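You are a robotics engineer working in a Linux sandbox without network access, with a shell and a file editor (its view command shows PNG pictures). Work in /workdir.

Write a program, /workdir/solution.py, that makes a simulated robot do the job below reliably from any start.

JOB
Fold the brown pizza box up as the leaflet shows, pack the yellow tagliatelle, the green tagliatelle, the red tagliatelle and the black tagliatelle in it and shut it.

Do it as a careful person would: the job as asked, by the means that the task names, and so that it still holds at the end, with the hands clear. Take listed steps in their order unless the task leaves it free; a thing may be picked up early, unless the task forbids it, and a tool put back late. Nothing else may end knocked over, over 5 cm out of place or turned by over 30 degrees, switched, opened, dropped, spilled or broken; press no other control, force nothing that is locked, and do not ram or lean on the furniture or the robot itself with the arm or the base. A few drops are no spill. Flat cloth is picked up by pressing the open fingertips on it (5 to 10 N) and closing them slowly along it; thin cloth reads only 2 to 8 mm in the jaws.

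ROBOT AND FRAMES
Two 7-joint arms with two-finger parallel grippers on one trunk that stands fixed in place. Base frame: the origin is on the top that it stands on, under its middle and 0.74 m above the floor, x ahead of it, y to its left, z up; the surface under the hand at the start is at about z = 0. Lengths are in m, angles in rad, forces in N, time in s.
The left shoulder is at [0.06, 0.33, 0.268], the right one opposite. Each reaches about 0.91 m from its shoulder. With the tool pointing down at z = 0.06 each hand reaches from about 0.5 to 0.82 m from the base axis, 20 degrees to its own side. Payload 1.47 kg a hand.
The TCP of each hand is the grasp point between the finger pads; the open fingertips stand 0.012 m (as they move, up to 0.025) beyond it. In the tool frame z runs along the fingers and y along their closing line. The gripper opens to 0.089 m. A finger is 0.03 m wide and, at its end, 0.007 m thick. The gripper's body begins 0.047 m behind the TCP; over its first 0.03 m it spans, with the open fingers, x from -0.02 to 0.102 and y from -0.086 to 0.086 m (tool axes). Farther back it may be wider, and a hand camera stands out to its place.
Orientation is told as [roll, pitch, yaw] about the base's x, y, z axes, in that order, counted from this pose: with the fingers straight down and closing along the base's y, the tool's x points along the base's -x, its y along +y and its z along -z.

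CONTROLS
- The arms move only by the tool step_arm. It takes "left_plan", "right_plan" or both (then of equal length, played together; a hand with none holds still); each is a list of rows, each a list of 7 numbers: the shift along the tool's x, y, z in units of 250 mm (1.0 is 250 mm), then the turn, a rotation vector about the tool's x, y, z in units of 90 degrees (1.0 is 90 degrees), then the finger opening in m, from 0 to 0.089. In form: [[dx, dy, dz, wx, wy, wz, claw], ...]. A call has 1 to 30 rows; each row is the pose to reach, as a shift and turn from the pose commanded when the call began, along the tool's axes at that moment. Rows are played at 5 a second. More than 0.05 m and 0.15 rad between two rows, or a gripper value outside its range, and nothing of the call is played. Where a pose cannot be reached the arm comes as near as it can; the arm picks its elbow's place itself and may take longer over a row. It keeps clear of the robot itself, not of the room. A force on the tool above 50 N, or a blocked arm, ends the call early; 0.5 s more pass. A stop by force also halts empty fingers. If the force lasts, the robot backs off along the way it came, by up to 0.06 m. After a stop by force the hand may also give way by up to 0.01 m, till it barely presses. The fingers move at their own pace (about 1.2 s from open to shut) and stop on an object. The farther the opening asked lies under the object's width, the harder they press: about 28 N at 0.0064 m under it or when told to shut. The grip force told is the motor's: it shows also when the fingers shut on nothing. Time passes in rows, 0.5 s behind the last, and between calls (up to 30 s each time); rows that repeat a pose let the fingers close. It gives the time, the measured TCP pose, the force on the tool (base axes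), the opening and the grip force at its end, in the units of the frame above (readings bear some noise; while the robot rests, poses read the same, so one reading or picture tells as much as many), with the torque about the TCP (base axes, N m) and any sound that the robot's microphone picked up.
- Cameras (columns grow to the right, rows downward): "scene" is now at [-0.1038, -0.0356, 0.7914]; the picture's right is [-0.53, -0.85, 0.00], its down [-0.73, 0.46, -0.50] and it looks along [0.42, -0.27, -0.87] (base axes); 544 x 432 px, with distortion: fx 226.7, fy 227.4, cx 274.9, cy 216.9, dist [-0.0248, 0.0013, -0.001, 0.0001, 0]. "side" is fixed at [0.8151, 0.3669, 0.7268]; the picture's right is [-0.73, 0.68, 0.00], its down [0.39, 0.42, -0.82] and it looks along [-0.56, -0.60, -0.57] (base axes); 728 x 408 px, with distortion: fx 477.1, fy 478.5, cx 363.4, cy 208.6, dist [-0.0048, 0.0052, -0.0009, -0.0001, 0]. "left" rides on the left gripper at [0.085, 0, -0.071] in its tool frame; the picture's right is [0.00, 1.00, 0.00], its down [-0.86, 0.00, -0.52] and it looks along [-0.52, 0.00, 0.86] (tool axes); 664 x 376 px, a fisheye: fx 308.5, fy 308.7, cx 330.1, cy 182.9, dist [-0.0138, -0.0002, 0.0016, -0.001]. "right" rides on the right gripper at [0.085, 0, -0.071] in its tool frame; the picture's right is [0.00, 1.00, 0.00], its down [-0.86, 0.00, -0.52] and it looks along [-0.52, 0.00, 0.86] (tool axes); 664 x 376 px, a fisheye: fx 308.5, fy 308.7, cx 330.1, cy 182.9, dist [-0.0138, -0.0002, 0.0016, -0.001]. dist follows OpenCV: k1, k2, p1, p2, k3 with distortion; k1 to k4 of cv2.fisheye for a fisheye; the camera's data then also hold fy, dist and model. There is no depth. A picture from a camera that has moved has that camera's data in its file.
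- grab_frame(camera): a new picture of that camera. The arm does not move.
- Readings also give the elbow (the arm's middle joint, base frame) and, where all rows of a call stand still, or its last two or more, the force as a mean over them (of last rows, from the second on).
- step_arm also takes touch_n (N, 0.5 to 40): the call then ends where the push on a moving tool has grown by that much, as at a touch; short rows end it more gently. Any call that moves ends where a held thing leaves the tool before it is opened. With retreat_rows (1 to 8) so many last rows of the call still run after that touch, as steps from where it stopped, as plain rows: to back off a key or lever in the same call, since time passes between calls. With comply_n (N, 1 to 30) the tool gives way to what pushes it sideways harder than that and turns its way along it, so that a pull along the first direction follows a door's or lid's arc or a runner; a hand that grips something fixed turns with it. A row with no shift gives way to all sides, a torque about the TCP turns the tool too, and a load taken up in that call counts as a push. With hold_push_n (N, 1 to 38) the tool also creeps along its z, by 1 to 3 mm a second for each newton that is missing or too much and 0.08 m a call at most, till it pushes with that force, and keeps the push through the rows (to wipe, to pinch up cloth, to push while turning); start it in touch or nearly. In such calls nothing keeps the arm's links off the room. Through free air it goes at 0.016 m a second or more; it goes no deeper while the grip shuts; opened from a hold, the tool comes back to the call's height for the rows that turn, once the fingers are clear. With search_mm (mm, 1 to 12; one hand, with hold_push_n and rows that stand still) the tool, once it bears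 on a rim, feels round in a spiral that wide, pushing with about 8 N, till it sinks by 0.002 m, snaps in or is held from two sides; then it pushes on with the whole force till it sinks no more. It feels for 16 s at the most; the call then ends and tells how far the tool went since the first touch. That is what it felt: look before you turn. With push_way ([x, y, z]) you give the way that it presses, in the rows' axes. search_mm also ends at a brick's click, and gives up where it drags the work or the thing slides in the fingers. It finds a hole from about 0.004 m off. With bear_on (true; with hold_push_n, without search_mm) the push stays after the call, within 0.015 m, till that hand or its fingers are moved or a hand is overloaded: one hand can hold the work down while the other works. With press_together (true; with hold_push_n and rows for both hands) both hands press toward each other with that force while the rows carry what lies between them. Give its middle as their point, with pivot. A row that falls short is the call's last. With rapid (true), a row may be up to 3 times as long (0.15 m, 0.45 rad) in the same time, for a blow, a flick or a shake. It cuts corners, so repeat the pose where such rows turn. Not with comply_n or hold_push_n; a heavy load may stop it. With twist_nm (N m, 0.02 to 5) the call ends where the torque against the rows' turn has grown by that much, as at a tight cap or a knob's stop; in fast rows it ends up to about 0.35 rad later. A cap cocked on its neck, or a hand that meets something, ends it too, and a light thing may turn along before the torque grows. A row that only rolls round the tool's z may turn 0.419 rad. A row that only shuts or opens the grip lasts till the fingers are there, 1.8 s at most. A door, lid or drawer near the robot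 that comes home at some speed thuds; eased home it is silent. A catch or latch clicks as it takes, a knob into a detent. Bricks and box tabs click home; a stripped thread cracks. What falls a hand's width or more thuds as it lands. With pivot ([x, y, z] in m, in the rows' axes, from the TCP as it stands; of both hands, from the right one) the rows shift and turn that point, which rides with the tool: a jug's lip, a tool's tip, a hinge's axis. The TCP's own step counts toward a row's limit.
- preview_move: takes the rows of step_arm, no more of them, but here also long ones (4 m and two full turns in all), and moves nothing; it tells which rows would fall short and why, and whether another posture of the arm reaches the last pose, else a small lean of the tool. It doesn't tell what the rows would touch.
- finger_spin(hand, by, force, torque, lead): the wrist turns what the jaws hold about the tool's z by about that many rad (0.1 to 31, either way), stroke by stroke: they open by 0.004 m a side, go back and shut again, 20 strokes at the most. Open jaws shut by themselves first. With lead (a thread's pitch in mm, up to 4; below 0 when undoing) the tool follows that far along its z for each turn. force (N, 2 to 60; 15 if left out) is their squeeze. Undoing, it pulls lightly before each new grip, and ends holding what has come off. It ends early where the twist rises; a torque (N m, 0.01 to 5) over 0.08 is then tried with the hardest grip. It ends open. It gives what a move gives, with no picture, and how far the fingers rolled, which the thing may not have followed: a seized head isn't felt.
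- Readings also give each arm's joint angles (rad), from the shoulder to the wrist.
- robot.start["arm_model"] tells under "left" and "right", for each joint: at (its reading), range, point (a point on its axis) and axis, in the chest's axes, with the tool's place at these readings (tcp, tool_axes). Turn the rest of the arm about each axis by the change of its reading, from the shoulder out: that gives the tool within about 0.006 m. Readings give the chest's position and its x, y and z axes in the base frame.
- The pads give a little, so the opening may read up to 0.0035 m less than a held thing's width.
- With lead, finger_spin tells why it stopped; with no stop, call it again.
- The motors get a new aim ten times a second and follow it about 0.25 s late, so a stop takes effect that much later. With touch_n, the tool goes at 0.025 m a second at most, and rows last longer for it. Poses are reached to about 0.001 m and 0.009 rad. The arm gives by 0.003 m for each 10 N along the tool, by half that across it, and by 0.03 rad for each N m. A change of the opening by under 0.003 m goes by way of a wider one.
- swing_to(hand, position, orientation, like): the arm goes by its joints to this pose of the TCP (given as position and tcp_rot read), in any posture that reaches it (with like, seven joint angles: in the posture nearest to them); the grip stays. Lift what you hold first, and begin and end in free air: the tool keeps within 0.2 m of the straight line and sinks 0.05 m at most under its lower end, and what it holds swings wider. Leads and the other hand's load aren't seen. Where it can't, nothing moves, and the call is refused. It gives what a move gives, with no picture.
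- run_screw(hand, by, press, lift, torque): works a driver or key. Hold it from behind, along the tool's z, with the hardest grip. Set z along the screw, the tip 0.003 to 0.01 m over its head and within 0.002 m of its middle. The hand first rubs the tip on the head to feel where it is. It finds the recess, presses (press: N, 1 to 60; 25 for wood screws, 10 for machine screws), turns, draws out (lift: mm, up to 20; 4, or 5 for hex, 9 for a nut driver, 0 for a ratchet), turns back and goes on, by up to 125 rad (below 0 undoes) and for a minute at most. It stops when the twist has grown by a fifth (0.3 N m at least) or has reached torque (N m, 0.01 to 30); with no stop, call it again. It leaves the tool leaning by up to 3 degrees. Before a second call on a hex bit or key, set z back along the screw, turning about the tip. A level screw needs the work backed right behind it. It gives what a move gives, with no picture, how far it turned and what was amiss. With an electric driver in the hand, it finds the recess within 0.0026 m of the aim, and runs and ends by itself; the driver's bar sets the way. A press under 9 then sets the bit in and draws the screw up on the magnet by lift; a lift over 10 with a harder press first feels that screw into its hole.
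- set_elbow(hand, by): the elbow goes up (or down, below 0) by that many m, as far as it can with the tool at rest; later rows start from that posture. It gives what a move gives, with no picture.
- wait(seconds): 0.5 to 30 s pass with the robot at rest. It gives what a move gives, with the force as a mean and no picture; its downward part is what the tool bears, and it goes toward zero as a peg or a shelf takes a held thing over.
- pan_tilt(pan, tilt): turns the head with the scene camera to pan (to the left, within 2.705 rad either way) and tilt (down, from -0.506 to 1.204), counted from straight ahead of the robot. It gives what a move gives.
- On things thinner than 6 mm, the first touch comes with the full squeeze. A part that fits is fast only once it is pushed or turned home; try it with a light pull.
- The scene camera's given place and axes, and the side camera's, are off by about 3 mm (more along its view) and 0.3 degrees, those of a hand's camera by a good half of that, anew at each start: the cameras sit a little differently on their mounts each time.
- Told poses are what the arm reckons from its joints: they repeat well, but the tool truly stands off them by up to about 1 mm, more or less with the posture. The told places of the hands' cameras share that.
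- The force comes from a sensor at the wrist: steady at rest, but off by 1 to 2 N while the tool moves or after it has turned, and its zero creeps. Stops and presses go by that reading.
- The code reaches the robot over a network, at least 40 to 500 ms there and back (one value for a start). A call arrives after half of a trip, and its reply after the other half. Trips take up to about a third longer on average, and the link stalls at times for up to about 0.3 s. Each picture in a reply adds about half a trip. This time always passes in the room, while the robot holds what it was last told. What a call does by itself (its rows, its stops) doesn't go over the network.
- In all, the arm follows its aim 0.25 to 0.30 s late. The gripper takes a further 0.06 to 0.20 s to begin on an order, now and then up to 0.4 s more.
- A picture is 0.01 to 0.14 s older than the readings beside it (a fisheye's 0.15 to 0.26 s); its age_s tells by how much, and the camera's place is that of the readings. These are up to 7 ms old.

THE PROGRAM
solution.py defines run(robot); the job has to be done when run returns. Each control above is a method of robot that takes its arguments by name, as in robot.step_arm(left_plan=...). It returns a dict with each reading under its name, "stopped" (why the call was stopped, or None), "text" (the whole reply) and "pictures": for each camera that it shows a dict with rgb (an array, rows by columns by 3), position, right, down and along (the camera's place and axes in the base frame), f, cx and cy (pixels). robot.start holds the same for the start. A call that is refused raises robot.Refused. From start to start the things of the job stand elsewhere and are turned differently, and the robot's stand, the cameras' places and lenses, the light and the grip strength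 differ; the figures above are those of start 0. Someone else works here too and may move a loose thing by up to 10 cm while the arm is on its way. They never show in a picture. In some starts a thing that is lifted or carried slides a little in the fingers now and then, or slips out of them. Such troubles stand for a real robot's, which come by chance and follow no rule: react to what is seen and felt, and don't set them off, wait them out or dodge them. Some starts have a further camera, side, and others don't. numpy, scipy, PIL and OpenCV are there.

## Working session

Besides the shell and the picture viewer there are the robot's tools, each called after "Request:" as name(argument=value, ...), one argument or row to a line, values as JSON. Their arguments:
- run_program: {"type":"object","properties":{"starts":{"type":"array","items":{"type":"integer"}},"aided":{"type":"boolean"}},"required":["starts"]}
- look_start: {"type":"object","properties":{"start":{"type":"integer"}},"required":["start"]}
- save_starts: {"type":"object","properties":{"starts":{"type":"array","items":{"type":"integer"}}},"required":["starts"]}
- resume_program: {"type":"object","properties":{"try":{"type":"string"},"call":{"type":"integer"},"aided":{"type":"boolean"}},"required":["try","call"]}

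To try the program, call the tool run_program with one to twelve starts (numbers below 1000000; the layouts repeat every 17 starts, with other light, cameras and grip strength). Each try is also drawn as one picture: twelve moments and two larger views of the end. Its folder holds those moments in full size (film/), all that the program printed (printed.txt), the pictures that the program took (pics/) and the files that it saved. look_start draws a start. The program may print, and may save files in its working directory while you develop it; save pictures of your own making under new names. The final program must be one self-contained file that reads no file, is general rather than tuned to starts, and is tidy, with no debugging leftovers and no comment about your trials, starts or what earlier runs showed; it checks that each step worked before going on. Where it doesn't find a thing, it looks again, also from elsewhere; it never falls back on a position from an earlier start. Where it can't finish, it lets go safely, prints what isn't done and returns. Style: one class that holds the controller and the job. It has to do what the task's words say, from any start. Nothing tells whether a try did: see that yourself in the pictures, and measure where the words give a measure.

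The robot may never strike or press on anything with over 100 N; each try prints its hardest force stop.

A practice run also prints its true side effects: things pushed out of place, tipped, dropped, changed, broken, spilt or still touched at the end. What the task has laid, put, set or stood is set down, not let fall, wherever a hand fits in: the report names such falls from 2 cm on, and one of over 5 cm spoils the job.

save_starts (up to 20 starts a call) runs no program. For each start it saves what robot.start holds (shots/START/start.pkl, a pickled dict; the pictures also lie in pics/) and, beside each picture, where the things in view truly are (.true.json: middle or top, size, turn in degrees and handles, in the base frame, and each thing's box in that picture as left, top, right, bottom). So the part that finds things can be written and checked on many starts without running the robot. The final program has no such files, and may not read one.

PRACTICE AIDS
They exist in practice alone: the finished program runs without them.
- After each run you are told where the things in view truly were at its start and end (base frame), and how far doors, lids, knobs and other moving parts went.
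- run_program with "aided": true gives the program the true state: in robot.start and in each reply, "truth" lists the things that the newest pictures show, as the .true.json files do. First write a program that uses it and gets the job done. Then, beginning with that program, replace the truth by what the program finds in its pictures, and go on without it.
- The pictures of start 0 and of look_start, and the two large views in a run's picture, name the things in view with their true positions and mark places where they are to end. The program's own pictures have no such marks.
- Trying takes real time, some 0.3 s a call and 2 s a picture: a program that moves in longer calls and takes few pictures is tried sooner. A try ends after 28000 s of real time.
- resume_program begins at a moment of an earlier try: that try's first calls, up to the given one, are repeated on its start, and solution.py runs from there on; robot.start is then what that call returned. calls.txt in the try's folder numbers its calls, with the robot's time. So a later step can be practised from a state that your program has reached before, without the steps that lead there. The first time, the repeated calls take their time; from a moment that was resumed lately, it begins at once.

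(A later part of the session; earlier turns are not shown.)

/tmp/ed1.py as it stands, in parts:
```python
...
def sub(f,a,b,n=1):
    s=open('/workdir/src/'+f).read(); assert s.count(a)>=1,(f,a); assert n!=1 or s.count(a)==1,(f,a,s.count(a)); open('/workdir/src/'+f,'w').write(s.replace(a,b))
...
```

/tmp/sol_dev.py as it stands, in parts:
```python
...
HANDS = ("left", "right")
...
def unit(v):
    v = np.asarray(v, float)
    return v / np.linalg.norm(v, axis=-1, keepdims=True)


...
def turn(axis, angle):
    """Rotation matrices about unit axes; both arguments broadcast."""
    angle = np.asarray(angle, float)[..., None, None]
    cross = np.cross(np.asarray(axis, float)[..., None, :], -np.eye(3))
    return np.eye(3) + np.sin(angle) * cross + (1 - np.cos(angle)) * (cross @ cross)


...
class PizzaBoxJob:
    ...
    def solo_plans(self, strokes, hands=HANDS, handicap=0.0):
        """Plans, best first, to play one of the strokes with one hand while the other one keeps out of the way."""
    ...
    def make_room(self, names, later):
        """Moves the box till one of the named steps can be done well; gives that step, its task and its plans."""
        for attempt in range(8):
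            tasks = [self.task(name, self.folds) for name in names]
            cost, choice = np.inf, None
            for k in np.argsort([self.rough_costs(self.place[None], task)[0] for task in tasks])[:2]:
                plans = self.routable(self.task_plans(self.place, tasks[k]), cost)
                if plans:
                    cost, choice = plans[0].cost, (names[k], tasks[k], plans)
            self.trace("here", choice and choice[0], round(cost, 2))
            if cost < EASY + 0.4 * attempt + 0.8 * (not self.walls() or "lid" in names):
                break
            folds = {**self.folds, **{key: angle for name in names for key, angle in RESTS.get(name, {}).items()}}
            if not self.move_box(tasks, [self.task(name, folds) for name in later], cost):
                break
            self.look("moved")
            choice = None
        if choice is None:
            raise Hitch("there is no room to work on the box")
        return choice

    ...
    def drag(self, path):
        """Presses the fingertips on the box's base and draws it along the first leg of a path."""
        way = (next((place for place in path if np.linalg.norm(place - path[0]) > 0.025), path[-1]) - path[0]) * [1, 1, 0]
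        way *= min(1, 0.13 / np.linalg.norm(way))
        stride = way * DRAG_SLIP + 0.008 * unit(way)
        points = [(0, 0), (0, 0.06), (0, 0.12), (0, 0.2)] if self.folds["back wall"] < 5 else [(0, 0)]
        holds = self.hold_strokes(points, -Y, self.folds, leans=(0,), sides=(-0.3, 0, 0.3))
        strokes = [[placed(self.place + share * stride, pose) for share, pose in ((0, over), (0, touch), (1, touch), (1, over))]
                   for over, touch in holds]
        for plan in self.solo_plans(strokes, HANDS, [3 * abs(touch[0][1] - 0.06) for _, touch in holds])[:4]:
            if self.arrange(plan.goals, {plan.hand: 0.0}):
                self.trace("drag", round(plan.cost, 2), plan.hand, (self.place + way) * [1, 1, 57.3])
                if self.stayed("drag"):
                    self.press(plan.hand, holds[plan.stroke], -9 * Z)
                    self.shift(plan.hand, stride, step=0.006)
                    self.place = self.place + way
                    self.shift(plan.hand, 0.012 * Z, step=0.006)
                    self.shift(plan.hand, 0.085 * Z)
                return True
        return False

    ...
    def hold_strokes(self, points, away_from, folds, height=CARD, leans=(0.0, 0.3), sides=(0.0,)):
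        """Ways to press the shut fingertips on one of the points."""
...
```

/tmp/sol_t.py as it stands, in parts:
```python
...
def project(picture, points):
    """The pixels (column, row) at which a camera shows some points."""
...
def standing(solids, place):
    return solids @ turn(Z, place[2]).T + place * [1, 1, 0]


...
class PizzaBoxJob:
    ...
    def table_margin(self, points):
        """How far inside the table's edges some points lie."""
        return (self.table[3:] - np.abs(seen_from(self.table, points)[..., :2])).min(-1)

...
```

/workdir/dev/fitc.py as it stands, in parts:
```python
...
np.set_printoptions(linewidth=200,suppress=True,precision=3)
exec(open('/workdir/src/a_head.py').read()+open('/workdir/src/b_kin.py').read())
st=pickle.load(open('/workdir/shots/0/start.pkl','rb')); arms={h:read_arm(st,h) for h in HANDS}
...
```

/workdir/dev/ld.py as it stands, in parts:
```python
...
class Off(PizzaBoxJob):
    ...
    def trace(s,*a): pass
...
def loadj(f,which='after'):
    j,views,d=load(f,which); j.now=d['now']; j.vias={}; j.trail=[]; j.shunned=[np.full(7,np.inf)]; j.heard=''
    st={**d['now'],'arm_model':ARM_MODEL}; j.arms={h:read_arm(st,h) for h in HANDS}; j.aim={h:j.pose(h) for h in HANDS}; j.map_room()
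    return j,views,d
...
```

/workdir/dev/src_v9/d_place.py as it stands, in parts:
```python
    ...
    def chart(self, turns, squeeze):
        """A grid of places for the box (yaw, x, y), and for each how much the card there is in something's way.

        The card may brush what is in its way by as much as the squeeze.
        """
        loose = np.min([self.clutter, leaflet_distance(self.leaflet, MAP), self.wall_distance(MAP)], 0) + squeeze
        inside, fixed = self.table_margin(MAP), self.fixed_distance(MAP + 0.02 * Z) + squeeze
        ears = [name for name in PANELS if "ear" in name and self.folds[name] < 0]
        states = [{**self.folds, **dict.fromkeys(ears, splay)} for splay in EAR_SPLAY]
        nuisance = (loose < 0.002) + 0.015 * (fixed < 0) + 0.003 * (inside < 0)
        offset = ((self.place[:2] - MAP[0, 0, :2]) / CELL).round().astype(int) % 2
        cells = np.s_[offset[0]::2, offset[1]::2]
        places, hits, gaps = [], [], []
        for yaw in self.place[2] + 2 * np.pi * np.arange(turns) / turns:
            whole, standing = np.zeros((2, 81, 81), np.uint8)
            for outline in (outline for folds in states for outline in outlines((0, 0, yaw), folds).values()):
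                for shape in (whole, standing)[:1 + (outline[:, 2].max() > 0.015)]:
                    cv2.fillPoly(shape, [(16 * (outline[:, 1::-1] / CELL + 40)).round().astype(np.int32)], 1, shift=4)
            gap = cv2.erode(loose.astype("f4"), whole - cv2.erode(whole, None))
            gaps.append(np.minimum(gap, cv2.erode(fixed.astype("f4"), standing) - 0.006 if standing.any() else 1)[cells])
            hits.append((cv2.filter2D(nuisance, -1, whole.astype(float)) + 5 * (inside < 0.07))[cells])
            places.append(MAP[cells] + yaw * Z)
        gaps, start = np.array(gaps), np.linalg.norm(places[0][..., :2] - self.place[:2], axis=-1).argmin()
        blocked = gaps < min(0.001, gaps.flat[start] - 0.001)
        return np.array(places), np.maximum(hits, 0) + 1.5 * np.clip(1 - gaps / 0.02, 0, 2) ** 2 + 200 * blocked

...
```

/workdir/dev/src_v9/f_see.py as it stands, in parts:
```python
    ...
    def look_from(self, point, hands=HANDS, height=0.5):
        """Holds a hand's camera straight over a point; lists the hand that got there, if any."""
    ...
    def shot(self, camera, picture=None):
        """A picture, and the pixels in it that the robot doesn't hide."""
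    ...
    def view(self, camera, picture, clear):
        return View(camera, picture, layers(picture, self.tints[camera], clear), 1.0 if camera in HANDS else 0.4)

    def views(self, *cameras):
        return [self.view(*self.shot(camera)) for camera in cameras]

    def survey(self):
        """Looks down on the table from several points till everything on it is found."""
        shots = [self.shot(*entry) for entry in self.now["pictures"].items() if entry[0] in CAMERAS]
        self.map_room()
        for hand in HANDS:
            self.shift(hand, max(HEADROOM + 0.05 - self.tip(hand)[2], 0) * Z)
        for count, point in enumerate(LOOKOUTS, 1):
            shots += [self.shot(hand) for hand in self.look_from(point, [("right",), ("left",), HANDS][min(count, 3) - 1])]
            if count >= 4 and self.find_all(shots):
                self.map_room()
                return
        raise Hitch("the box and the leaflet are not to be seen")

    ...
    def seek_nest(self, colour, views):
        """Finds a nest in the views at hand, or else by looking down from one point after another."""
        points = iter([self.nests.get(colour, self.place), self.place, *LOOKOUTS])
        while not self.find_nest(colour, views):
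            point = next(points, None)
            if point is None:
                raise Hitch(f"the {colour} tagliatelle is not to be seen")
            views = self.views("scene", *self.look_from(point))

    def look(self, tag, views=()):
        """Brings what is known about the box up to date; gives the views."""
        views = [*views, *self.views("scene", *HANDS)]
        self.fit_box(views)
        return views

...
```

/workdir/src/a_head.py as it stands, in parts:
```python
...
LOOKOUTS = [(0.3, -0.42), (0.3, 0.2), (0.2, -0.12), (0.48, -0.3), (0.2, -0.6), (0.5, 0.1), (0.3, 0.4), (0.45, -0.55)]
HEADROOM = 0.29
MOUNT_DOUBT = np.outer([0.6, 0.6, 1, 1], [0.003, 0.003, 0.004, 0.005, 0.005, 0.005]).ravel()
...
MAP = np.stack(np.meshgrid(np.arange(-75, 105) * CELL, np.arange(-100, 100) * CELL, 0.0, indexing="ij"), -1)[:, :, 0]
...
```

```bash
cd /workdir && cat > /tmp/e.py <<'E'
exec(open('/tmp/ed1.py').read())
sub('d_place.py','''        points = [(0, 0), (0, 0.06), (0, 0.12), (0, 0.2)] if self.folds["back wall"] < 5 else [(0, 0)]
        holds = self.hold_strokes(points, -Y,''','''        points = [(0, y) for y in (-0.06, 0, 0.06, 0.12, 0.2, 0.25, 0.3) if y <= 0 or self.folds["back wall"] < 5]
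        holds = self.hold_strokes(points, -Y,''')
sub('d_place.py','''        for plan in self.solo_plans(strokes, HANDS, [3 * abs(touch[0][1] - 0.06) for _, touch in holds])[:4]:
''','''        levers = np.array([touch[0] - 0.06 * Y for _, touch in holds]) * [1, 1, 0] @ turn(Z, self.place[2]).T
        handicap = 3 * np.abs(np.cross(levers, unit(way))[:, 2]) + np.abs(levers @ unit(way)) * (1 + 2 * (levers @ way < 0))
        for plan in self.solo_plans(strokes, HANDS, handicap)[:4]:
''')
sub('d_place.py','for attempt in range(8):\n            tasks','for attempt in range(12):\n            tasks')
E
python /tmp/e.py; dev/mk.sh dev/x0.py && cp solution.py /tmp/sol_dev.py; cd /tmp/dry; for n in 3 4; do (SOL=/tmp/sol_dev.py OMP_NUM_THREADS=1 timeout 500 python -u /workdir/dev/fake.py $n v > $n.txt 2>&1 &); done; sleep 150; for n in 3 4; do echo == $n; grep -v candidate $n.txt | cut -c1-110 | uniq -c | head -60; done
```

```text
== 3
      1 0    here None inf
      1 2    drag 0.54 left [ 0.12  -0.13  55.613]
      1 8    here None inf
      1 10    drag 0.86 left [ 0.08  -0.13  55.613]
      1 16    here None inf
      1 23    drag 0.89 left [-0.02  -0.09  55.613]
      1 32    here None inf
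      1 34    drag 0.7 left [-0.15  -0.09  55.613]
      1 44    here left side 1.49
      1 54    STEP left side 1.49 right 9 [0.052 0.069 0.031]
      1 72    here None inf
      1 80    slide 1.26 right 1 [ -0.29    0.03  -24.393] 7
      1 90    here right side 1.5
      1 103    STEP right side 1.5 right 9 [-0.055 -0.031  0.03 ]
      1 120    here left back ear 0.63
      1 124    STEP left back ear 0.63 left 12 [ 0.    -0.06   0.027]
      1 133    here right front ear 0.7
      1 138    STEP right front ear 0.7 right 4 [-0.055  0.     0.027]
      1 150    here left front ear 0.69
      1 156    STEP left front ear 0.69 right 8 [0.055 0.06  0.027]
      1 175    here right back ear 1.96
      1 178    STEP right back ear 1.96 left 0 [-0.062 -0.004  0.031]
      1 193    here inner wall 1.57
      1 201    STEP inner wall 1.57 right 0 [0.02  0.072 0.027]
      1 225    pinch 0.007 [ 0  0 25]
      1 230    here right lid wing 4.61
      1 237    slide 0.89 right 1 [-0.17  -0.09  35.611] 6
      1 247    here left lid wing 0.95
      1 252    STEP left lid wing 0.95 right 9 [0.053 0.315 0.027]
      1 269    here right lid wing 1.75
      1 273    STEP right lid wing 1.75 left 22 [-0.053  0.255  0.027]
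      1 290    here lid flap 4.65
      1 294    slide 0.5 right 1 [-0.07  -0.17  45.612] 8
      1 302    here lid flap 0.72
      1 307    STEP lid flap 0.72 left 57 [-0.03   0.173  0.027]
      1 324    here back wall 3.22
      1 332    slide 1.03 left 1 [-0.21  -0.05   5.609] 8
      1 342    here back wall 1.44
      1 347    STEP back wall 1.44 left 1 [ 0.001 -0.103  0.084]
      1 366    here yellow 0.54
      1 375    pick yellow 1.5 right -0.3
      1 378    grasp 0.054 10 [ 0  0 25]
      1 380 NO ROUTE
      1 402    put 1.15 over -2.0 [ 0  0 25] 0.054
      1 404    here green 0.44
      1 413    pick green 1.23 right 0
      1 417    grasp 0.054 10 [ 0  0 25]
      1 430    put 0.84 over -2.0 [ 0  0 25] 0.054
      1 432    here red 0.68
      1 441    pick red 1.07 right -0.3
      1 444    grasp 0.054 10 [ 0  0 25]
      1 456    put 0.66 over -2.0 [ 0  0 25] 0.054
      1 458    here black 0.66
      1 466    pick black 1.0 right -0.3
      1 470    grasp 0.054 10 [ 0  0 25]
      1 480    put 0.63 over -2.0 [ 0  0 25] 0.054
      1 482    here None inf
      1 485    slide 1.3 right 1 [-0.09  -0.15  75.614] 10
      1 495    here lid 4.69
      1 496    slide 1.52 right 1 [ -0.21    0.01  165.621] 17
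== 4
      1 0    here None inf
      1 5    drag 1.36 left [ 0.04  -0.12  43.315]
      1 12    here None inf
      1 20    drag 1.27 right [-0.088 -0.097 43.315]
      1 30    here left side 2.58
      1 35    STEP left side 2.58 right 47 [ 0.054 -0.038  0.029]
      1 53    here None inf
      1 56    slide 0.92 right 1 [ -0.31    0.06  -66.694] 8
      1 69    here right side 1.54
      1 85    STEP right side 1.54 right 9 [-0.025 -0.032  0.03 ]
      1 102    here right front ear 0.48
      1 105    STEP right front ear 0.48 right 14 [-0.055  0.     0.027]
      1 118    here left back ear 0.83
      1 121    STEP left back ear 0.83 left 14 [ 0.    -0.06   0.027]
      1 130    here right back ear 1.69
      1 134    STEP right back ear 1.69 right 4 [-0.005 -0.067  0.028]
      1 150    here left front ear 2.79
      1 154    slide 0.78 left 1 [ -0.21   0.06 -16.69] 1
      1 161    here left front ear 0.95
      1 168    STEP left front ear 0.95 right 12 [0.    0.06  0.027]
      1 186    here inner wall 1.99
      1 194    STEP inner wall 1.99 right 3 [-0.02   0.072  0.027]
      1 219    pinch 0.007 [ 0  0 25]
      1 224    here lid flap 4.59
      1 233    slide 0.79 right 1 [-0.21  -0.04   3.312] 4
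      1 239    here left lid wing 2.88
      1 245    STEP left lid wing 2.88 right 30 [0.057 0.186 0.029]
      1 263    here lid flap 2.61
      1 270    slide 1.4 right 1 [-0.07  -0.18  43.315] 13
      1 280    here lid flap 0.85
      1 290    STEP lid flap 0.85 left 45 [-0.03   0.173  0.027]
      1 307    here right lid wing 1.94
      1 311    STEP right lid wing 1.94 left 34 [-0.053  0.285  0.027]
      1 328    here back wall 2.99
      1 333    slide 1.06 right 1 [-0.23  -0.02  -6.689] 16
      1 343    here back wall 1.43
      1 351    STEP back wall 1.43 left 1 [ 0.006 -0.102  0.083]
      1 369    here yellow 0.46
      1 379    pick yellow 1.2 left 0.3
      1 383    grasp 0.054 10 [ 0  0 25]
      1 395    put 0.47 over -2.0 [ 0  0 25] 0.054
      1 397    here green 0.41
      1 406    pick green 0.92 right 0
      1 409    grasp 0.054 10 [ 0  0 25]
      1 427    put 0.71 over -2.0 [ 0  0 25] 0.054
      1 429    here red 0.72
      1 437    pick red 0.89 right -0.3
      1 441    grasp 0.054 10 [ 0  0 25]
      1 451    put 0.43 over -2.0 [ 0  0 25] 0.054
      1 453    here black 0.62
      1 460    pick black 1.2 right 0.3
      1 464    grasp 0.054 10 [ 0  0 25]
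      1 477    put 0.82 over -2.0 [ 0  0 25] 0.054
      1 479    here None inf
      1 487    slide 1.69 left 1 [-0.09  -0.16  83.318] 12
      1 499    here lid 5.17
```

```bash
cd /workdir && cat > /tmp/e.py <<'E'
exec(open('/tmp/ed1.py').read())
sub('d_place.py','''            hits.append((cv2.filter2D(nuisance, -1, whole.astype(float)) + 5 * (inside < 0.07))[cells])
''','''            tipping = np.minimum(inside, self.table_margin(MAP + 0.1 * turn(Z, yaw) @ Y)) < 0.07
            hits.append((cv2.filter2D(nuisance, -1, whole.astype(float)) + 5 * tipping)[cells])
''')
sub('f_see.py','''    def survey(self):''','''    def overview(self, point):
        """The scene camera's view of a point; the head turns if the point lies at the picture's edge or beyond."""
        camera, picture, clear = self.shot("scene")
        if np.abs(project(picture, point) / picture["rgb"].shape[1::-1] - 0.5).max() < 0.38:
            return self.view(camera, picture, clear)
        ahead, left, up = point - picture["position"]
        self.now = self.robot.pan_tilt(pan=float(np.clip(np.arctan2(left, ahead), -PAN_LIMIT, PAN_LIMIT)),
                                       tilt=float(min(np.arctan2(-up, np.hypot(ahead, left)), TILT_LIMIT)))
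        self.trace("head", self.now.get("head pan, tilt"))
        return self.view(*self.shot("scene"))

    def survey(self):''')
sub('f_see.py','''            views = self.views("scene", *self.look_from(point))
''','''            views = [*self.views(*self.look_from(point)), self.overview(np.array([*point[:2], 0]))]
''')
sub('f_see.py','''views = [*views, *self.views("scene", *HANDS)]''','''views = [*views, self.overview(standing(0.06 * Y, self.place)), *self.views(*HANDS)]''')
sub('a_head.py','HEADROOM = 0.29','HEADROOM, PAN_LIMIT, TILT_LIMIT = 0.29, 2.7, 1.2')
E
python /tmp/e.py; dev/mk.sh dev/x0.py; for n in 3 4; do grep -v candidate /tmp/dry/$n.txt | tail -6 | cut -c1-110; done; pkill -f fake.py; rm -rf dev/src_v10; cp -r src dev/src_v10; cat > /tmp/t.py <<'E'
exec(open('dev/ld.py').read())
j,v,d=loadj('runs/067_start116/look041.pkl'); pic=v[0].picture; print(v[0].camera)
for p in((0.25,0.2),(0.26,0.44),(-0.24,0),(0.3,-0.3),(0.15,-0.1)): print(p,project(pic,np.array([*p,0]))/pic['rgb'].shape[1::-1])
E
python /tmp/t.py
```

```text
511    here lid 1.95
522    STEP lid 1.95 right 14 [-0.001 -0.103  0.084]
562    lookout [-0.17   0.165  0.   ] left 6 0.65
565    lookout [-0.26  -0.184  0.   ] right 1 0.79
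The box is folded, packed and shut.
real 127 sim 565
532    here lid 1.69
540    STEP lid 1.69 right 25 [ 0.    -0.091  0.085]
583    lookout [-0.272  0.219  0.   ] left 11 0.75
586    lookout [-0.312 -0.139  0.   ] right 0 0.34
The box is folded, packed and shut.
real 171 sim 586
scene
(0.25, 0.2) [0.433 0.468]
(0.26, 0.44) [0.327 0.363]
(-0.24, 0) [0.291 0.881]
(0.3, -0.3) [0.726 0.681]
(0.15, -0.1) [0.545 0.67 ]
```

Request:
run_program(
  starts=[122,123,139,140,133,125,120,121,124,126],
  aided=true,
)

```text
start 122: the program crashed; ended at 148 s after 79 calls; force stops 0; side effects: none; picture: runs/072_start122/film.png
truly, at the start (base frame, m): brown pizza box middle [0.144, -0.146, 0.002], turned 56.0 degrees; yellow tagliatelle middle [0.549, -0.116, 0.014], turned 118.0 degrees; brown pizza box inside top [0.143, -0.145, 0.003], turned 56.0 degrees; green tagliatelle middle [0.713, -0.255, 0.014], turned 66.0 degrees; red tagliatelle middle [0.337, -0.374, 0.026], turned -170.0 degrees; black tagliatelle middle [0.366, -0.457, 0.026], turned -130.0 degrees; pasta board middle [0.304, -0.432, 0.006], turned -70.0 degrees; leaflet middle [0.289, 0.082, 0.133], turned -42.0 degrees; crumb tray middle [0.559, -0.318, 0.01], turned 42.0 degrees; brown pizza box right front ear middle [0.312, -0.118, 0.002], turned to -0.0 degrees (shut 90.0, open 0.0); brown pizza box right side middle [0.211, -0.049, 0.002], turned to 0.0 degrees (shut 90.0, open 0.0); brown pizza box inner wall middle [0.295, -0.249, 0.002], turned to -0.0 degrees (shut 90.0, open 0.0); brown pizza box wall top middle [0.271, -0.233, 0.002], turned to -0.0 degrees (shut 90.0, open 0.0); brown pizza box front wall middle [0.246, -0.216, 0.002], turned to -0.0 degrees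 (shut 90.0, open 0.0); brown pizza box left front ear middle [0.179, -0.313, 0.002], turned to -0.0 degrees (shut 90.0, open 0.0); brown pizza box right back ear middle [0.11, 0.02, 0.002], turned to 0.0 degrees (shut 90.0, open 0.0)
truly, at the end (base frame, m): brown pizza box middle [-0.308, 0.041, 0.002], turned -57.0 degrees; yellow tagliatelle middle [0.549, -0.116, 0.014], turned 118.0 degrees; brown pizza box inside top [-0.306, 0.042, 0.003], turned -57.0 degrees; green tagliatelle middle [0.713, -0.255, 0.014], turned 66.0 degrees; red tagliatelle middle [0.337, -0.374, 0.026], turned -170.0 degrees; black tagliatelle middle [0.366, -0.457, 0.026], turned -130.0 degrees; brown pizza box left side middle [-0.357, 0.118, 0.028], turned to 89.7 degrees (shut 90.0, open 0.0); brown pizza box left back ear middle [-0.265, 0.194, 0.028], turned to -27.4 degrees (shut 90.0, open 0.0); brown pizza box back wall middle [-0.204, 0.108, 0.002], turned to -0.0 degrees (shut 90.0, open 0.0); brown pizza box left front ear middle [-0.465, 0.065, 0.028], turned to -27.5 degrees (shut 90.0, open 0.0); brown pizza box right lid wing middle [-0.044, 0.083, 0.002], turned to 0.1 degrees (shut 90.0, open 0.0); brown pizza box left lid wing middle [-0.161, 0.265, 0.002], turned to 0.1 degrees (shut 90.0, open 0.0); brown pizza box front wall middle [-0.411, -0.026, 0.002], turned to 0.1 degrees (shut 90.0, open 0.0); brown pizza box lid middle [-0.105, 0.172, 0.002], turned to 0.0 degrees (shut 90.0, open 0.0); brown pizza box right back ear middle [-0.141, 0.008, 0.002], turned to 0.3 degrees (shut 90.0, open 0.0); brown pizza box right side middle [-0.244, -0.058, 0.002], turned to 0.1 degrees (shut 90.0, open 0.0)
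truly, parts that move: brown pizza box right front ear turns from 90 (shut) to 0 (open) degrees: -0 at the start, -0 to 0.1 on the way, 0.1 at the end; brown pizza box right side turns from 90 (shut) to 0 (open) degrees: 0 at the start, 0 to 0.1 on the way, 0.1 at the end; brown pizza box inner wall turns from 90 (shut) to 0 (open) degrees: -0 at the start, -0 to -0 on the way, -0 at the end; brown pizza box wall top turns from 90 (shut) to 0 (open) degrees: -0 at the start, -0 to -0 on the way, 0 at the end; brown pizza box front wall turns from 90 (shut) to 0 (open) degrees: -0 at the start, -0 to 0.1 on the way, 0.1 at the end; brown pizza box left front ear turns from 90 (shut) to 0 (open) degrees: -0 at the start, -53.1 to 0.1 on the way, -27.5 at the end; brown pizza box right back ear turns from 90 (shut) to 0 (open) degrees: 0 at the start, 0 to 0.3 on the way, 0.3 at the end; brown pizza box back wall turns from 90 (shut) to 0 (open) degrees: -0 at the start, -0.2 to -0 on the way, -0 at the end
Traceback (most recent call last):
  File "solution.py", line 2180, in run
    j=(Aided if type(robot).__name__=='Fake' else Seeing)(robot); j.run(); print('real',round(time.time()-j.t0),'sim',round(j.now['clock']))
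                                                                  ~~~~~^^
  File "solution.py", line 2066, in run
    self.fold(names, later)
    ~~~~~~~~~^^^^^^^^^^^^^^
  File "solution.py", line 2032, in fold
    name, task, plans = self.make_room([name for name in names if name not in self.done], later)
                        ~~~~~~~~~~~~~~^^^^^^^^^^^^^^^^^^^^^^^^^^^^^^^^^^^^^^^^^^^^^^^^^^^^^^^^^^
  File "solution.py", line 1164, in make_room
    self.look("moved")
    ~~~~~~~~~^^^^^^^^^
  File "solution.py", line 2152, in look
    out=super().look(tag,views); s.dump(tag,len(out)+(tag=='inspect')); return out
  File "solution.py", line 1884, in look
    views = [*views, self.overview(standing(0.06 * Y, self.place)), *self.views(*HANDS)]
                     ~~~~~~~~~~~~~^^^^^^^^^^^^^^^^^^^^^^^^^^^^^^^^
  File "solution.py", line 1812, in overview
    self.now = self.robot.pan_tilt(pan=float(np.clip(np.arctan2(left, ahead), -PAN_LIMIT, PAN_LIMIT)),
               ~~~~~~~~~~~~~~~~~~~^^^^^^^^^^^^^^^^^^^^^^^^^^^^^^^^^^^^^^^^^^^^^^^^^^^^^^^^^^^^^^^^^^^^
Refused: no such method

start 123: the program crashed; ended at 1048 s after 626 calls; force stops 0; side effects: tasting box on the floor; nest yellow on the floor; nest red on the floor; nest black on the floor; picture: runs/072_start123/film.png
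truly, at the start (base frame, m): brown pizza box middle [0.103, -0.156, 0.002], turned 43.0 degrees; yellow tagliatelle middle [0.537, -0.093, 0.014], turned 163.0 degrees; brown pizza box inside top [0.102, -0.155, 0.003], turned 43.0 degrees; green tagliatelle middle [0.658, -0.174, 0.014], turned 90.0 degrees; red tagliatelle middle [0.365, -0.344, 0.026], turned -164.0 degrees; black tagliatelle middle [0.403, -0.423, 0.026], turned -124.0 degrees; pasta board middle [0.339, -0.405, 0.006], turned -64.0 degrees; leaflet middle [0.297, 0.072, 0.133], turned -31.0 degrees; crumb tray middle [0.559, -0.318, 0.01], turned 42.0 degrees; brown pizza box right front ear middle [0.273, -0.164, 0.002], turned to -0.0 degrees (shut 90.0, open 0.0); brown pizza box right side middle [0.189, -0.075, 0.002], turned to 0.0 degrees (shut 90.0, open 0.0); brown pizza box inner wall middle [0.228, -0.289, 0.002], turned to -0.0 degrees (shut 90.0, open 0.0); brown pizza box wall top middle [0.208, -0.267, 0.002], turned to -0.0 degrees (shut 90.0, open 0.0); brown pizza box front wall middle [0.188, -0.245, 0.002], turned to -0.0 degrees (shut 90.0, open 0.0); brown pizza box right back ear middle [0.105, 0.014, 0.002], turned to 0.0 degrees (shut 90.0, open 0.0); brown pizza box left front ear middle [0.101, -0.326, 0.002], turned to -0.0 degrees (shut 90.0, open 0.0)
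truly, at the end (base frame, m): brown pizza box middle [-0.263, 0.056, -0.738], turned -39.0 degrees; yellow tagliatelle middle [-0.512, -0.222, -0.726], turned -29.0 degrees; green tagliatelle middle [-0.33, 0.064, -0.723], turned -169.0 degrees; red tagliatelle middle [-0.436, -0.258, -0.726], turned 171.0 degrees; black tagliatelle middle [-0.497, -0.094, -0.726], turned 92.0 degrees; leaflet middle [0.297, 0.072, 0.133], turned -31.0 degrees
truly, parts that move: brown pizza box right front ear turns from 90 (shut) to 0 (open) degrees: -0 at the start, -47.9 to 157.2 on the way, 89.6 at the end; brown pizza box right side turns from 90 (shut) to 0 (open) degrees: 0 at the start, 0 to 151.7 on the way, 89.7 at the end; brown pizza box inner wall turns from 90 (shut) to 0 (open) degrees: -0 at the start, -0 to 130.3 on the way, 104.3 at the end; brown pizza box wall top turns from 90 (shut) to 0 (open) degrees: -0 at the start, -0 to 80.3 on the way, 78 at the end; brown pizza box front wall turns from 90 (shut) to 0 (open) degrees: -0 at the start, -0.2 to 90.6 on the way, 89.7 at the end; brown pizza box right back ear turns from 90 (shut) to 0 (open) degrees: 0 at the start, -47.8 to 159.1 on the way, 88.2 at the end; brown pizza box left front ear turns from 90 (shut) to 0 (open) degrees: -0 at the start, -53.3 to 159.4 on the way, 89.6 at the end; brown pizza box back wall turns from 90 (shut) to 0 (open) degrees: -0 at the start, -44 to 71.1 on the way, -19.6 at the end
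Traceback (most recent call last):
  File "solution.py", line 2032, in fold
    name, task, plans = self.make_room([name for name in names if name not in self.done], later)
                        ~~~~~~~~~~~~~~^^^^^^^^^^^^^^^^^^^^^^^^^^^^^^^^^^^^^^^^^^^^^^^^^^^^^^^^^^
  File "solution.py", line 1167, in make_room
    raise Hitch("there is no room to work on the box")
<run_path>.Hitch: there is no room to work on the box

During handling of the above exception, another exception occurred:

Traceback (most recent call last):
  File "solution.py", line 2180, in run
    j=(Aided if type(robot).__name__=='Fake' else Seeing)(robot); j.run(); print('real',round(time.time()-j.t0),'sim',round(j.now['clock']))
                                                                  ~~~~~^^
  File "solution.py", line 2069, in run
    self.fold(STAGES[-1], ())
    ~~~~~~~~~^^^^^^^^^^^^^^^^
  File "solution.py", line 2030, in fold
    self.fold(("back wall",), names)
    ~~~~~~~~~^^^^^^^^^^^^^^^^^^^^^^^
  File "solution.py", line 2038, in fold
    self.inspect()
    ~~~~~~~~~~~~^^
  File "solution.py", line 1893, in inspect
    return self.look("inspect", views[:-1])
           ~~~~~~~~~^^^^^^^^^^^^^^^^^^^^^^^
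  File "solution.py", line 2152, in look
    out=super().look(tag,views); s.dump(tag,len(out)+(tag=='inspect')); return out
  File "solution.py", line 1884, in look
    views = [*views, self.overview(standing(0.06 * Y, self.place)), *self.views(*HANDS)]
                     ~~~~~~~~~~~~~^^^^^^^^^^^^^^^^^^^^^^^^^^^^^^^^
  File "solution.py", line 1812, in overview
    self.now = self.robot.pan_tilt(pan=float(np.clip(np.arctan2(left, ahead), -PAN_LIMIT, PAN_LIMIT)),
               ~~~~~~~~~~~~~~~~~~~^^^^^^^^^^^^^^^^^^^^^^^^^^^^^^^^^^^^^^^^^^^^^^^^^^^^^^^^^^^^^^^^^^^^
Refused: no such method

start 139: the program ran to its end; ended at 1013 s after 624 calls; force stops 1, the hardest at 50 N; side effects: none; picture: runs/072_start139/film.png
truly, at the start (base frame, m): brown pizza box middle [0.144, -0.146, 0.002], turned 56.0 degrees; yellow tagliatelle middle [0.549, -0.116, 0.014], turned 118.0 degrees; brown pizza box inside top [0.143, -0.145, 0.003], turned 56.0 degrees; green tagliatelle middle [0.713, -0.255, 0.014], turned 66.0 degrees; red tagliatelle middle [0.337, -0.374, 0.026], turned -170.0 degrees; black tagliatelle middle [0.366, -0.457, 0.026], turned -130.0 degrees; leaflet middle [0.289, 0.082, 0.133], turned -42.0 degrees; pasta board middle [0.304, -0.432, 0.006], turned -70.0 degrees; brown pizza box right front ear middle [0.312, -0.118, 0.002], turned to -0.0 degrees (shut 90.0, open 0.0); crumb tray middle [0.559, -0.318, 0.01], turned 42.0 degrees; brown pizza box right side middle [0.211, -0.049, 0.002], turned to 0.0 degrees (shut 90.0, open 0.0); brown pizza box inner wall middle [0.295, -0.249, 0.002], turned to -0.0 degrees (shut 90.0, open 0.0); brown pizza box wall top middle [0.271, -0.233, 0.002], turned to -0.0 degrees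 (shut 90.0, open 0.0); brown pizza box front wall middle [0.246, -0.216, 0.002], turned to -0.0 degrees (shut 90.0, open 0.0); brown pizza box left front ear middle [0.179, -0.313, 0.002], turned to -0.0 degrees (shut 90.0, open 0.0)
truly, at the end (base frame, m): brown pizza box middle [-0.202, -0.069, 0.002], turned 0.0 degrees; yellow tagliatelle middle [-0.164, -0.029, 0.017], turned -2.0 degrees; brown pizza box inside top [-0.202, -0.067, 0.003], turned 0.0 degrees; green tagliatelle middle [-0.243, -0.032, 0.017], turned 125.0 degrees; brown pizza box back wall middle [-0.202, 0.029, 0.028], turned to 87.7 degrees (shut 90.0, open 0.0); brown pizza box left back ear middle [-0.264, 0.024, 0.028], turned to 89.5 degrees (shut 90.0, open 0.0); brown pizza box lid middle [-0.202, -0.062, 0.052], turned to 93.7 degrees (shut 90.0, open 0.0); brown pizza box left lid wing middle [-0.289, -0.065, 0.031], turned to 90.0 degrees (shut 90.0, open 0.0); brown pizza box left side middle [-0.293, -0.069, 0.028], turned to 90.4 degrees (shut 90.0, open 0.0); brown pizza box right lid wing middle [-0.115, -0.065, 0.031], turned to 90.8 degrees (shut 90.0, open 0.0); brown pizza box right side middle [-0.111, -0.069, 0.028], turned to 91.3 degrees (shut 90.0, open 0.0); brown pizza box wall top middle [-0.201, -0.163, 0.054], turned to 92.3 degrees (shut 90.0, open 0.0); brown pizza box lid flap middle [-0.201, -0.154, 0.028], turned to 86.1 degrees (shut 90.0, open 0.0); brown pizza box inner wall middle [-0.201, -0.159, 0.028], turned to 87.0 degrees (shut 90.0, open 0.0); brown pizza box left front ear middle [-0.263, -0.163, 0.028], turned to 89.6 degrees (shut 90.0, open 0.0); brown pizza box front wall middle [-0.201, -0.166, 0.028], turned to 89.5 degrees (shut 90.0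, open 0.0)
truly, parts that move: brown pizza box right front ear turns from 90 (shut) to 0 (open) degrees: -0 at the start, -58.7 to 159.3 on the way, 89.6 at the end; brown pizza box right side turns from 90 (shut) to 0 (open) degrees: 0 at the start, 0 to 154.8 on the way, 91.3 at the end; brown pizza box inner wall turns from 90 (shut) to 0 (open) degrees: -0 at the start, -0 to 129.9 on the way, 87 at the end; brown pizza box wall top turns from 90 (shut) to 0 (open) degrees: -0 at the start, -0 to 93.6 on the way, 92.3 at the end; brown pizza box front wall turns from 90 (shut) to 0 (open) degrees: -0 at the start, -0.2 to 90.6 on the way, 89.5 at the end; brown pizza box left front ear turns from 90 (shut) to 0 (open) degrees: -0 at the start, -53.4 to 162.8 on the way, 89.6 at the end; brown pizza box right back ear turns from 90 (shut) to 0 (open) degrees: 0 at the start, -58.6 to 161.7 on the way, 89.5 at the end; brown pizza box back wall turns from 90 (shut) to 0 (open) degrees: -0 at the start, -0.4 to 90.5 on the way, 87.7 at the end
The box is folded, packed and shut.
real 1708 sim 1011
rms [1.204 1.62  0.137]

start 140: the program ran to its end; ended at 1158 s after 696 calls; force stops 1, the hardest at 50 N; side effects: none; picture: runs/072_start140/film.png
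truly, at the start (base frame, m): brown pizza box middle [0.103, -0.156, 0.002], turned 43.0 degrees; yellow tagliatelle middle [0.537, -0.093, 0.014], turned 163.0 degrees; brown pizza box inside top [0.102, -0.155, 0.003], turned 43.0 degrees; green tagliatelle middle [0.658, -0.174, 0.014], turned 90.0 degrees; red tagliatelle middle [0.365, -0.344, 0.026], turned -164.0 degrees; black tagliatelle middle [0.403, -0.423, 0.026], turned -124.0 degrees; leaflet middle [0.297, 0.072, 0.133], turned -31.0 degrees; pasta board middle [0.339, -0.405, 0.006], turned -64.0 degrees; brown pizza box right front ear middle [0.273, -0.164, 0.002], turned to -0.0 degrees (shut 90.0, open 0.0); brown pizza box inner wall middle [0.228, -0.289, 0.002], turned to -0.0 degrees (shut 90.0, open 0.0); crumb tray middle [0.559, -0.318, 0.01], turned 42.0 degrees; brown pizza box wall top middle [0.208, -0.267, 0.002], turned to -0.0 degrees (shut 90.0, open 0.0)
truly, at the end (base frame, m): brown pizza box middle [-0.242, 0.066, 0.002], turned -169.0 degrees; yellow tagliatelle middle [-0.265, 0.024, 0.017], turned 179.0 degrees; brown pizza box inside top [-0.242, 0.064, 0.003], turned -169.0 degrees; green tagliatelle middle [-0.192, 0.034, 0.017], turned -14.0 degrees; red tagliatelle middle [-0.284, 0.103, 0.017], turned -118.0 degrees; black tagliatelle middle [-0.206, 0.112, 0.017], turned 162.0 degrees; brown pizza box wall top middle [-0.259, 0.158, 0.055], turned to 82.0 degrees (shut 90.0, open 0.0); brown pizza box front wall middle [-0.26, 0.161, 0.028], turned to 89.5 degrees (shut 90.0, open 0.0); brown pizza box inner wall middle [-0.259, 0.154, 0.029], turned to 97.1 degrees (shut 90.0, open 0.0); brown pizza box lid flap middle [-0.258, 0.15, 0.028], turned to 86.4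 degrees (shut 90.0, open 0.0); brown pizza box right front ear middle [-0.32, 0.147, 0.028], turned to 89.6 degrees (shut 90.0, open 0.0); brown pizza box lid middle [-0.241, 0.059, 0.052], turned to 93.5 degrees (shut 90.0, open 0.0); brown pizza box back wall middle [-0.224, -0.03, 0.028], turned to 88.0 degrees (shut 90.0, open 0.0); brown pizza box left back ear middle [-0.164, -0.014, 0.028], turned to 89.5 degrees (shut 90.0, open 0.0); brown pizza box right back ear middle [-0.286, -0.036, 0.028], turned to 92.5 degrees (shut 90.0, open 0.0); brown pizza box left lid wing middle [-0.156, 0.078, 0.031], turned to 90.5 degrees (shut 90.0, open 0.0)
truly, parts that move: brown pizza box right front ear turns from 90 (shut) to 0 (open) degrees: -0 at the start, -49.5 to 156.2 on the way, 89.6 at the end; brown pizza box inner wall turns from 90 (shut) to 0 (open) degrees: -0 at the start, -0 to 130.5 on the way, 97.1 at the end; brown pizza box wall top turns from 90 (shut) to 0 (open) degrees: -0 at the start, -0 to 83.7 on the way, 82 at the end; brown pizza box right side turns from 90 (shut) to 0 (open) degrees: 0 at the start, 0 to 152.2 on the way, 90.2 at the end; brown pizza box front wall turns from 90 (shut) to 0 (open) degrees: -0 at the start, -0.2 to 90.6 on the way, 89.5 at the end; brown pizza box right back ear turns from 90 (shut) to 0 (open) degrees: 0 at the start, -49.5 to 168.7 on the way, 92.5 at the end; brown pizza box back wall turns from 90 (shut) to 0 (open) degrees: -0 at the start, -3.1 to 90.6 on the way, 88 at the end; brown pizza box left side turns from 90 (shut) to 0 (open) degrees: 0 at the start, 0 to 152.9 on the way, 90.2 at the end
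The box is folded, packed and shut.
real 1890 sim 1157
rms [3.012 1.76  0.654]

start 133: the program ran to its end; ended at 839 s after 534 calls; force stops 0; side effects: none; picture: runs/072_start133/film.png
truly, at the start (base frame, m): brown pizza box middle [0.061, 0.166, 0.002], turned -6.0 degrees; yellow tagliatelle middle [0.545, -0.12, 0.014], turned 92.0 degrees; brown pizza box inside top [0.061, 0.168, 0.003], turned -6.0 degrees; green tagliatelle middle [0.536, -0.273, 0.014], turned 26.0 degrees; red tagliatelle middle [0.191, -0.137, 0.026], turned 173.0 degrees; black tagliatelle middle [0.196, -0.225, 0.026], turned -147.0 degrees; leaflet middle [0.48, 0.202, 0.133], turned -88.0 degrees; crumb tray middle [0.37, -0.32, 0.01], turned -3.0 degrees; pasta board middle [0.144, -0.183, 0.006], turned -87.0 degrees; brown pizza box right side middle [0.179, 0.154, 0.002], turned to 0.0 degrees (shut 90.0, open 0.0); brown pizza box right front ear middle [0.166, 0.032, 0.002], turned to -0.0 degrees (shut 90.0, open 0.0); brown pizza box right back ear middle [0.19, 0.276, 0.002], turned to 0.0 degrees (shut 90.0, open 0.0)
truly, at the end (base frame, m): brown pizza box middle [0.254, 0.389, 0.002], turned 179.0 degrees; yellow tagliatelle middle [0.22, 0.353, 0.017], turned 70.0 degrees; brown pizza box inside top [0.254, 0.387, 0.003], turned 179.0 degrees; green tagliatelle middle [0.293, 0.351, 0.017], turned 154.0 degrees; red tagliatelle middle [0.216, 0.429, 0.017], turned 46.0 degrees; brown pizza box wall top middle [0.256, 0.483, 0.055], turned to 80.9 degrees (shut 90.0, open 0.0); brown pizza box front wall middle [0.256, 0.486, 0.028], turned to 89.5 degrees (shut 90.0, open 0.0); brown pizza box left front ear middle [0.318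, 0.481, 0.028], turned to 89.6 degrees (shut 90.0, open 0.0); brown pizza box inner wall middle [0.256, 0.479, 0.029], turned to 98.2 degrees (shut 90.0, open 0.0); brown pizza box lid flap middle [0.256, 0.474, 0.028], turned to 86.3 degrees (shut 90.0, open 0.0); brown pizza box back wall middle [0.253, 0.291, 0.028], turned to 87.8 degrees (shut 90.0, open 0.0); brown pizza box left back ear middle [0.315, 0.295, 0.028], turned to 90.3 degrees (shut 90.0, open 0.0); leaflet middle [0.483, 0.202, 0.133], turned -88.0 degrees; brown pizza box right front ear middle [0.194, 0.484, 0.028], turned to 89.6 degrees (shut 90.0, open 0.0); brown pizza box lid middle [0.254, 0.382, 0.052], turned to 93.6 degrees (shut 90.0, open 0.0); brown pizza box right back ear middle [0.191, 0.297, 0.028], turned to 89.5 degrees (shut 90.0, open 0.0)
truly, parts that move: brown pizza box right side turns from 90 (shut) to 0 (open) degrees: 0 at the start, 0 to 147.9 on the way, 89.9 at the end; brown pizza box right front ear turns from 90 (shut) to 0 (open) degrees: -0 at the start, -27.7 to 157.2 on the way, 89.6 at the end; brown pizza box right back ear turns from 90 (shut) to 0 (open) degrees: 0 at the start, -27.8 to 158.3 on the way, 89.5 at the end; brown pizza box right lid wing turns from 90 (shut) to 0 (open) degrees: 0 at the start, 0 to 154.7 on the way, 91 at the end; brown pizza box back wall turns from 90 (shut) to 0 (open) degrees: -0 at the start, -0.4 to 90.6 on the way, 87.8 at the end; brown pizza box lid turns from 90 (shut) to 0 (open) degrees: 0 at the start, -7 to 93.6 on the way, 93.6 at the end; brown pizza box lid flap turns from 90 (shut) to 0 (open) degrees: 0 at the start, -0.1 to 112.1 on the way, 86.3 at the end; brown pizza box left lid wing turns from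 90 (shut) to 0 (open) degrees: 0 at the start, 0 to 155.4 on the way, 91.7 at the end
The box is folded, packed and shut.
real 1470 sim 838
rms [1.925 1.103 0.171]

start 125: the program ran to its end; ended at 983 s after 689 calls; force stops 1, the hardest at 50 N; side effects: none; picture: runs/072_start125/film.png
truly, at the start (base frame, m): brown pizza box middle [0.188, 0.134, 0.002], turned 9.0 degrees; yellow tagliatelle middle [0.432, -0.129, 0.014], turned 86.0 degrees; brown pizza box inside top [0.188, 0.135, 0.003], turned 9.0 degrees; green tagliatelle middle [0.567, -0.309, 0.014], turned 40.0 degrees; red tagliatelle middle [0.222, -0.136, 0.026], turned 169.0 degrees; black tagliatelle middle [0.221, -0.224, 0.026], turned -151.0 degrees; leaflet middle [0.489, 0.166, 0.133], turned -82.0 degrees; brown pizza box right front ear middle [0.324, 0.032, 0.002], turned to -0.0 degrees (shut 90.0, open 0.0); brown pizza box right side middle [0.304, 0.153, 0.002], turned to 0.0 degrees (shut 90.0, open 0.0); crumb tray middle [0.37, -0.32, 0.01], turned -3.0 degrees; brown pizza box front wall middle [0.208, 0.012, 0.002], turned to -0.0 degrees (shut 90.0, open 0.0); brown pizza box wall top middle [0.213, -0.018, 0.002], turned to -0.0 degrees (shut 90.0, open 0.0); brown pizza box inner wall middle [0.218, -0.047, 0.002], turned to -0.0 degrees (shut 90.0, open 0.0); brown pizza box right back ear middle [0.284, 0.274, 0.002], turned to 0.0 degrees (shut 90.0, open 0.0); pasta board middle [0.171, -0.179, 0.006], turned -91.0 degrees; brown pizza box left front ear middle [0.091, -0.007, 0.002], turned to -0.0 degrees (shut 90.0, open 0.0)
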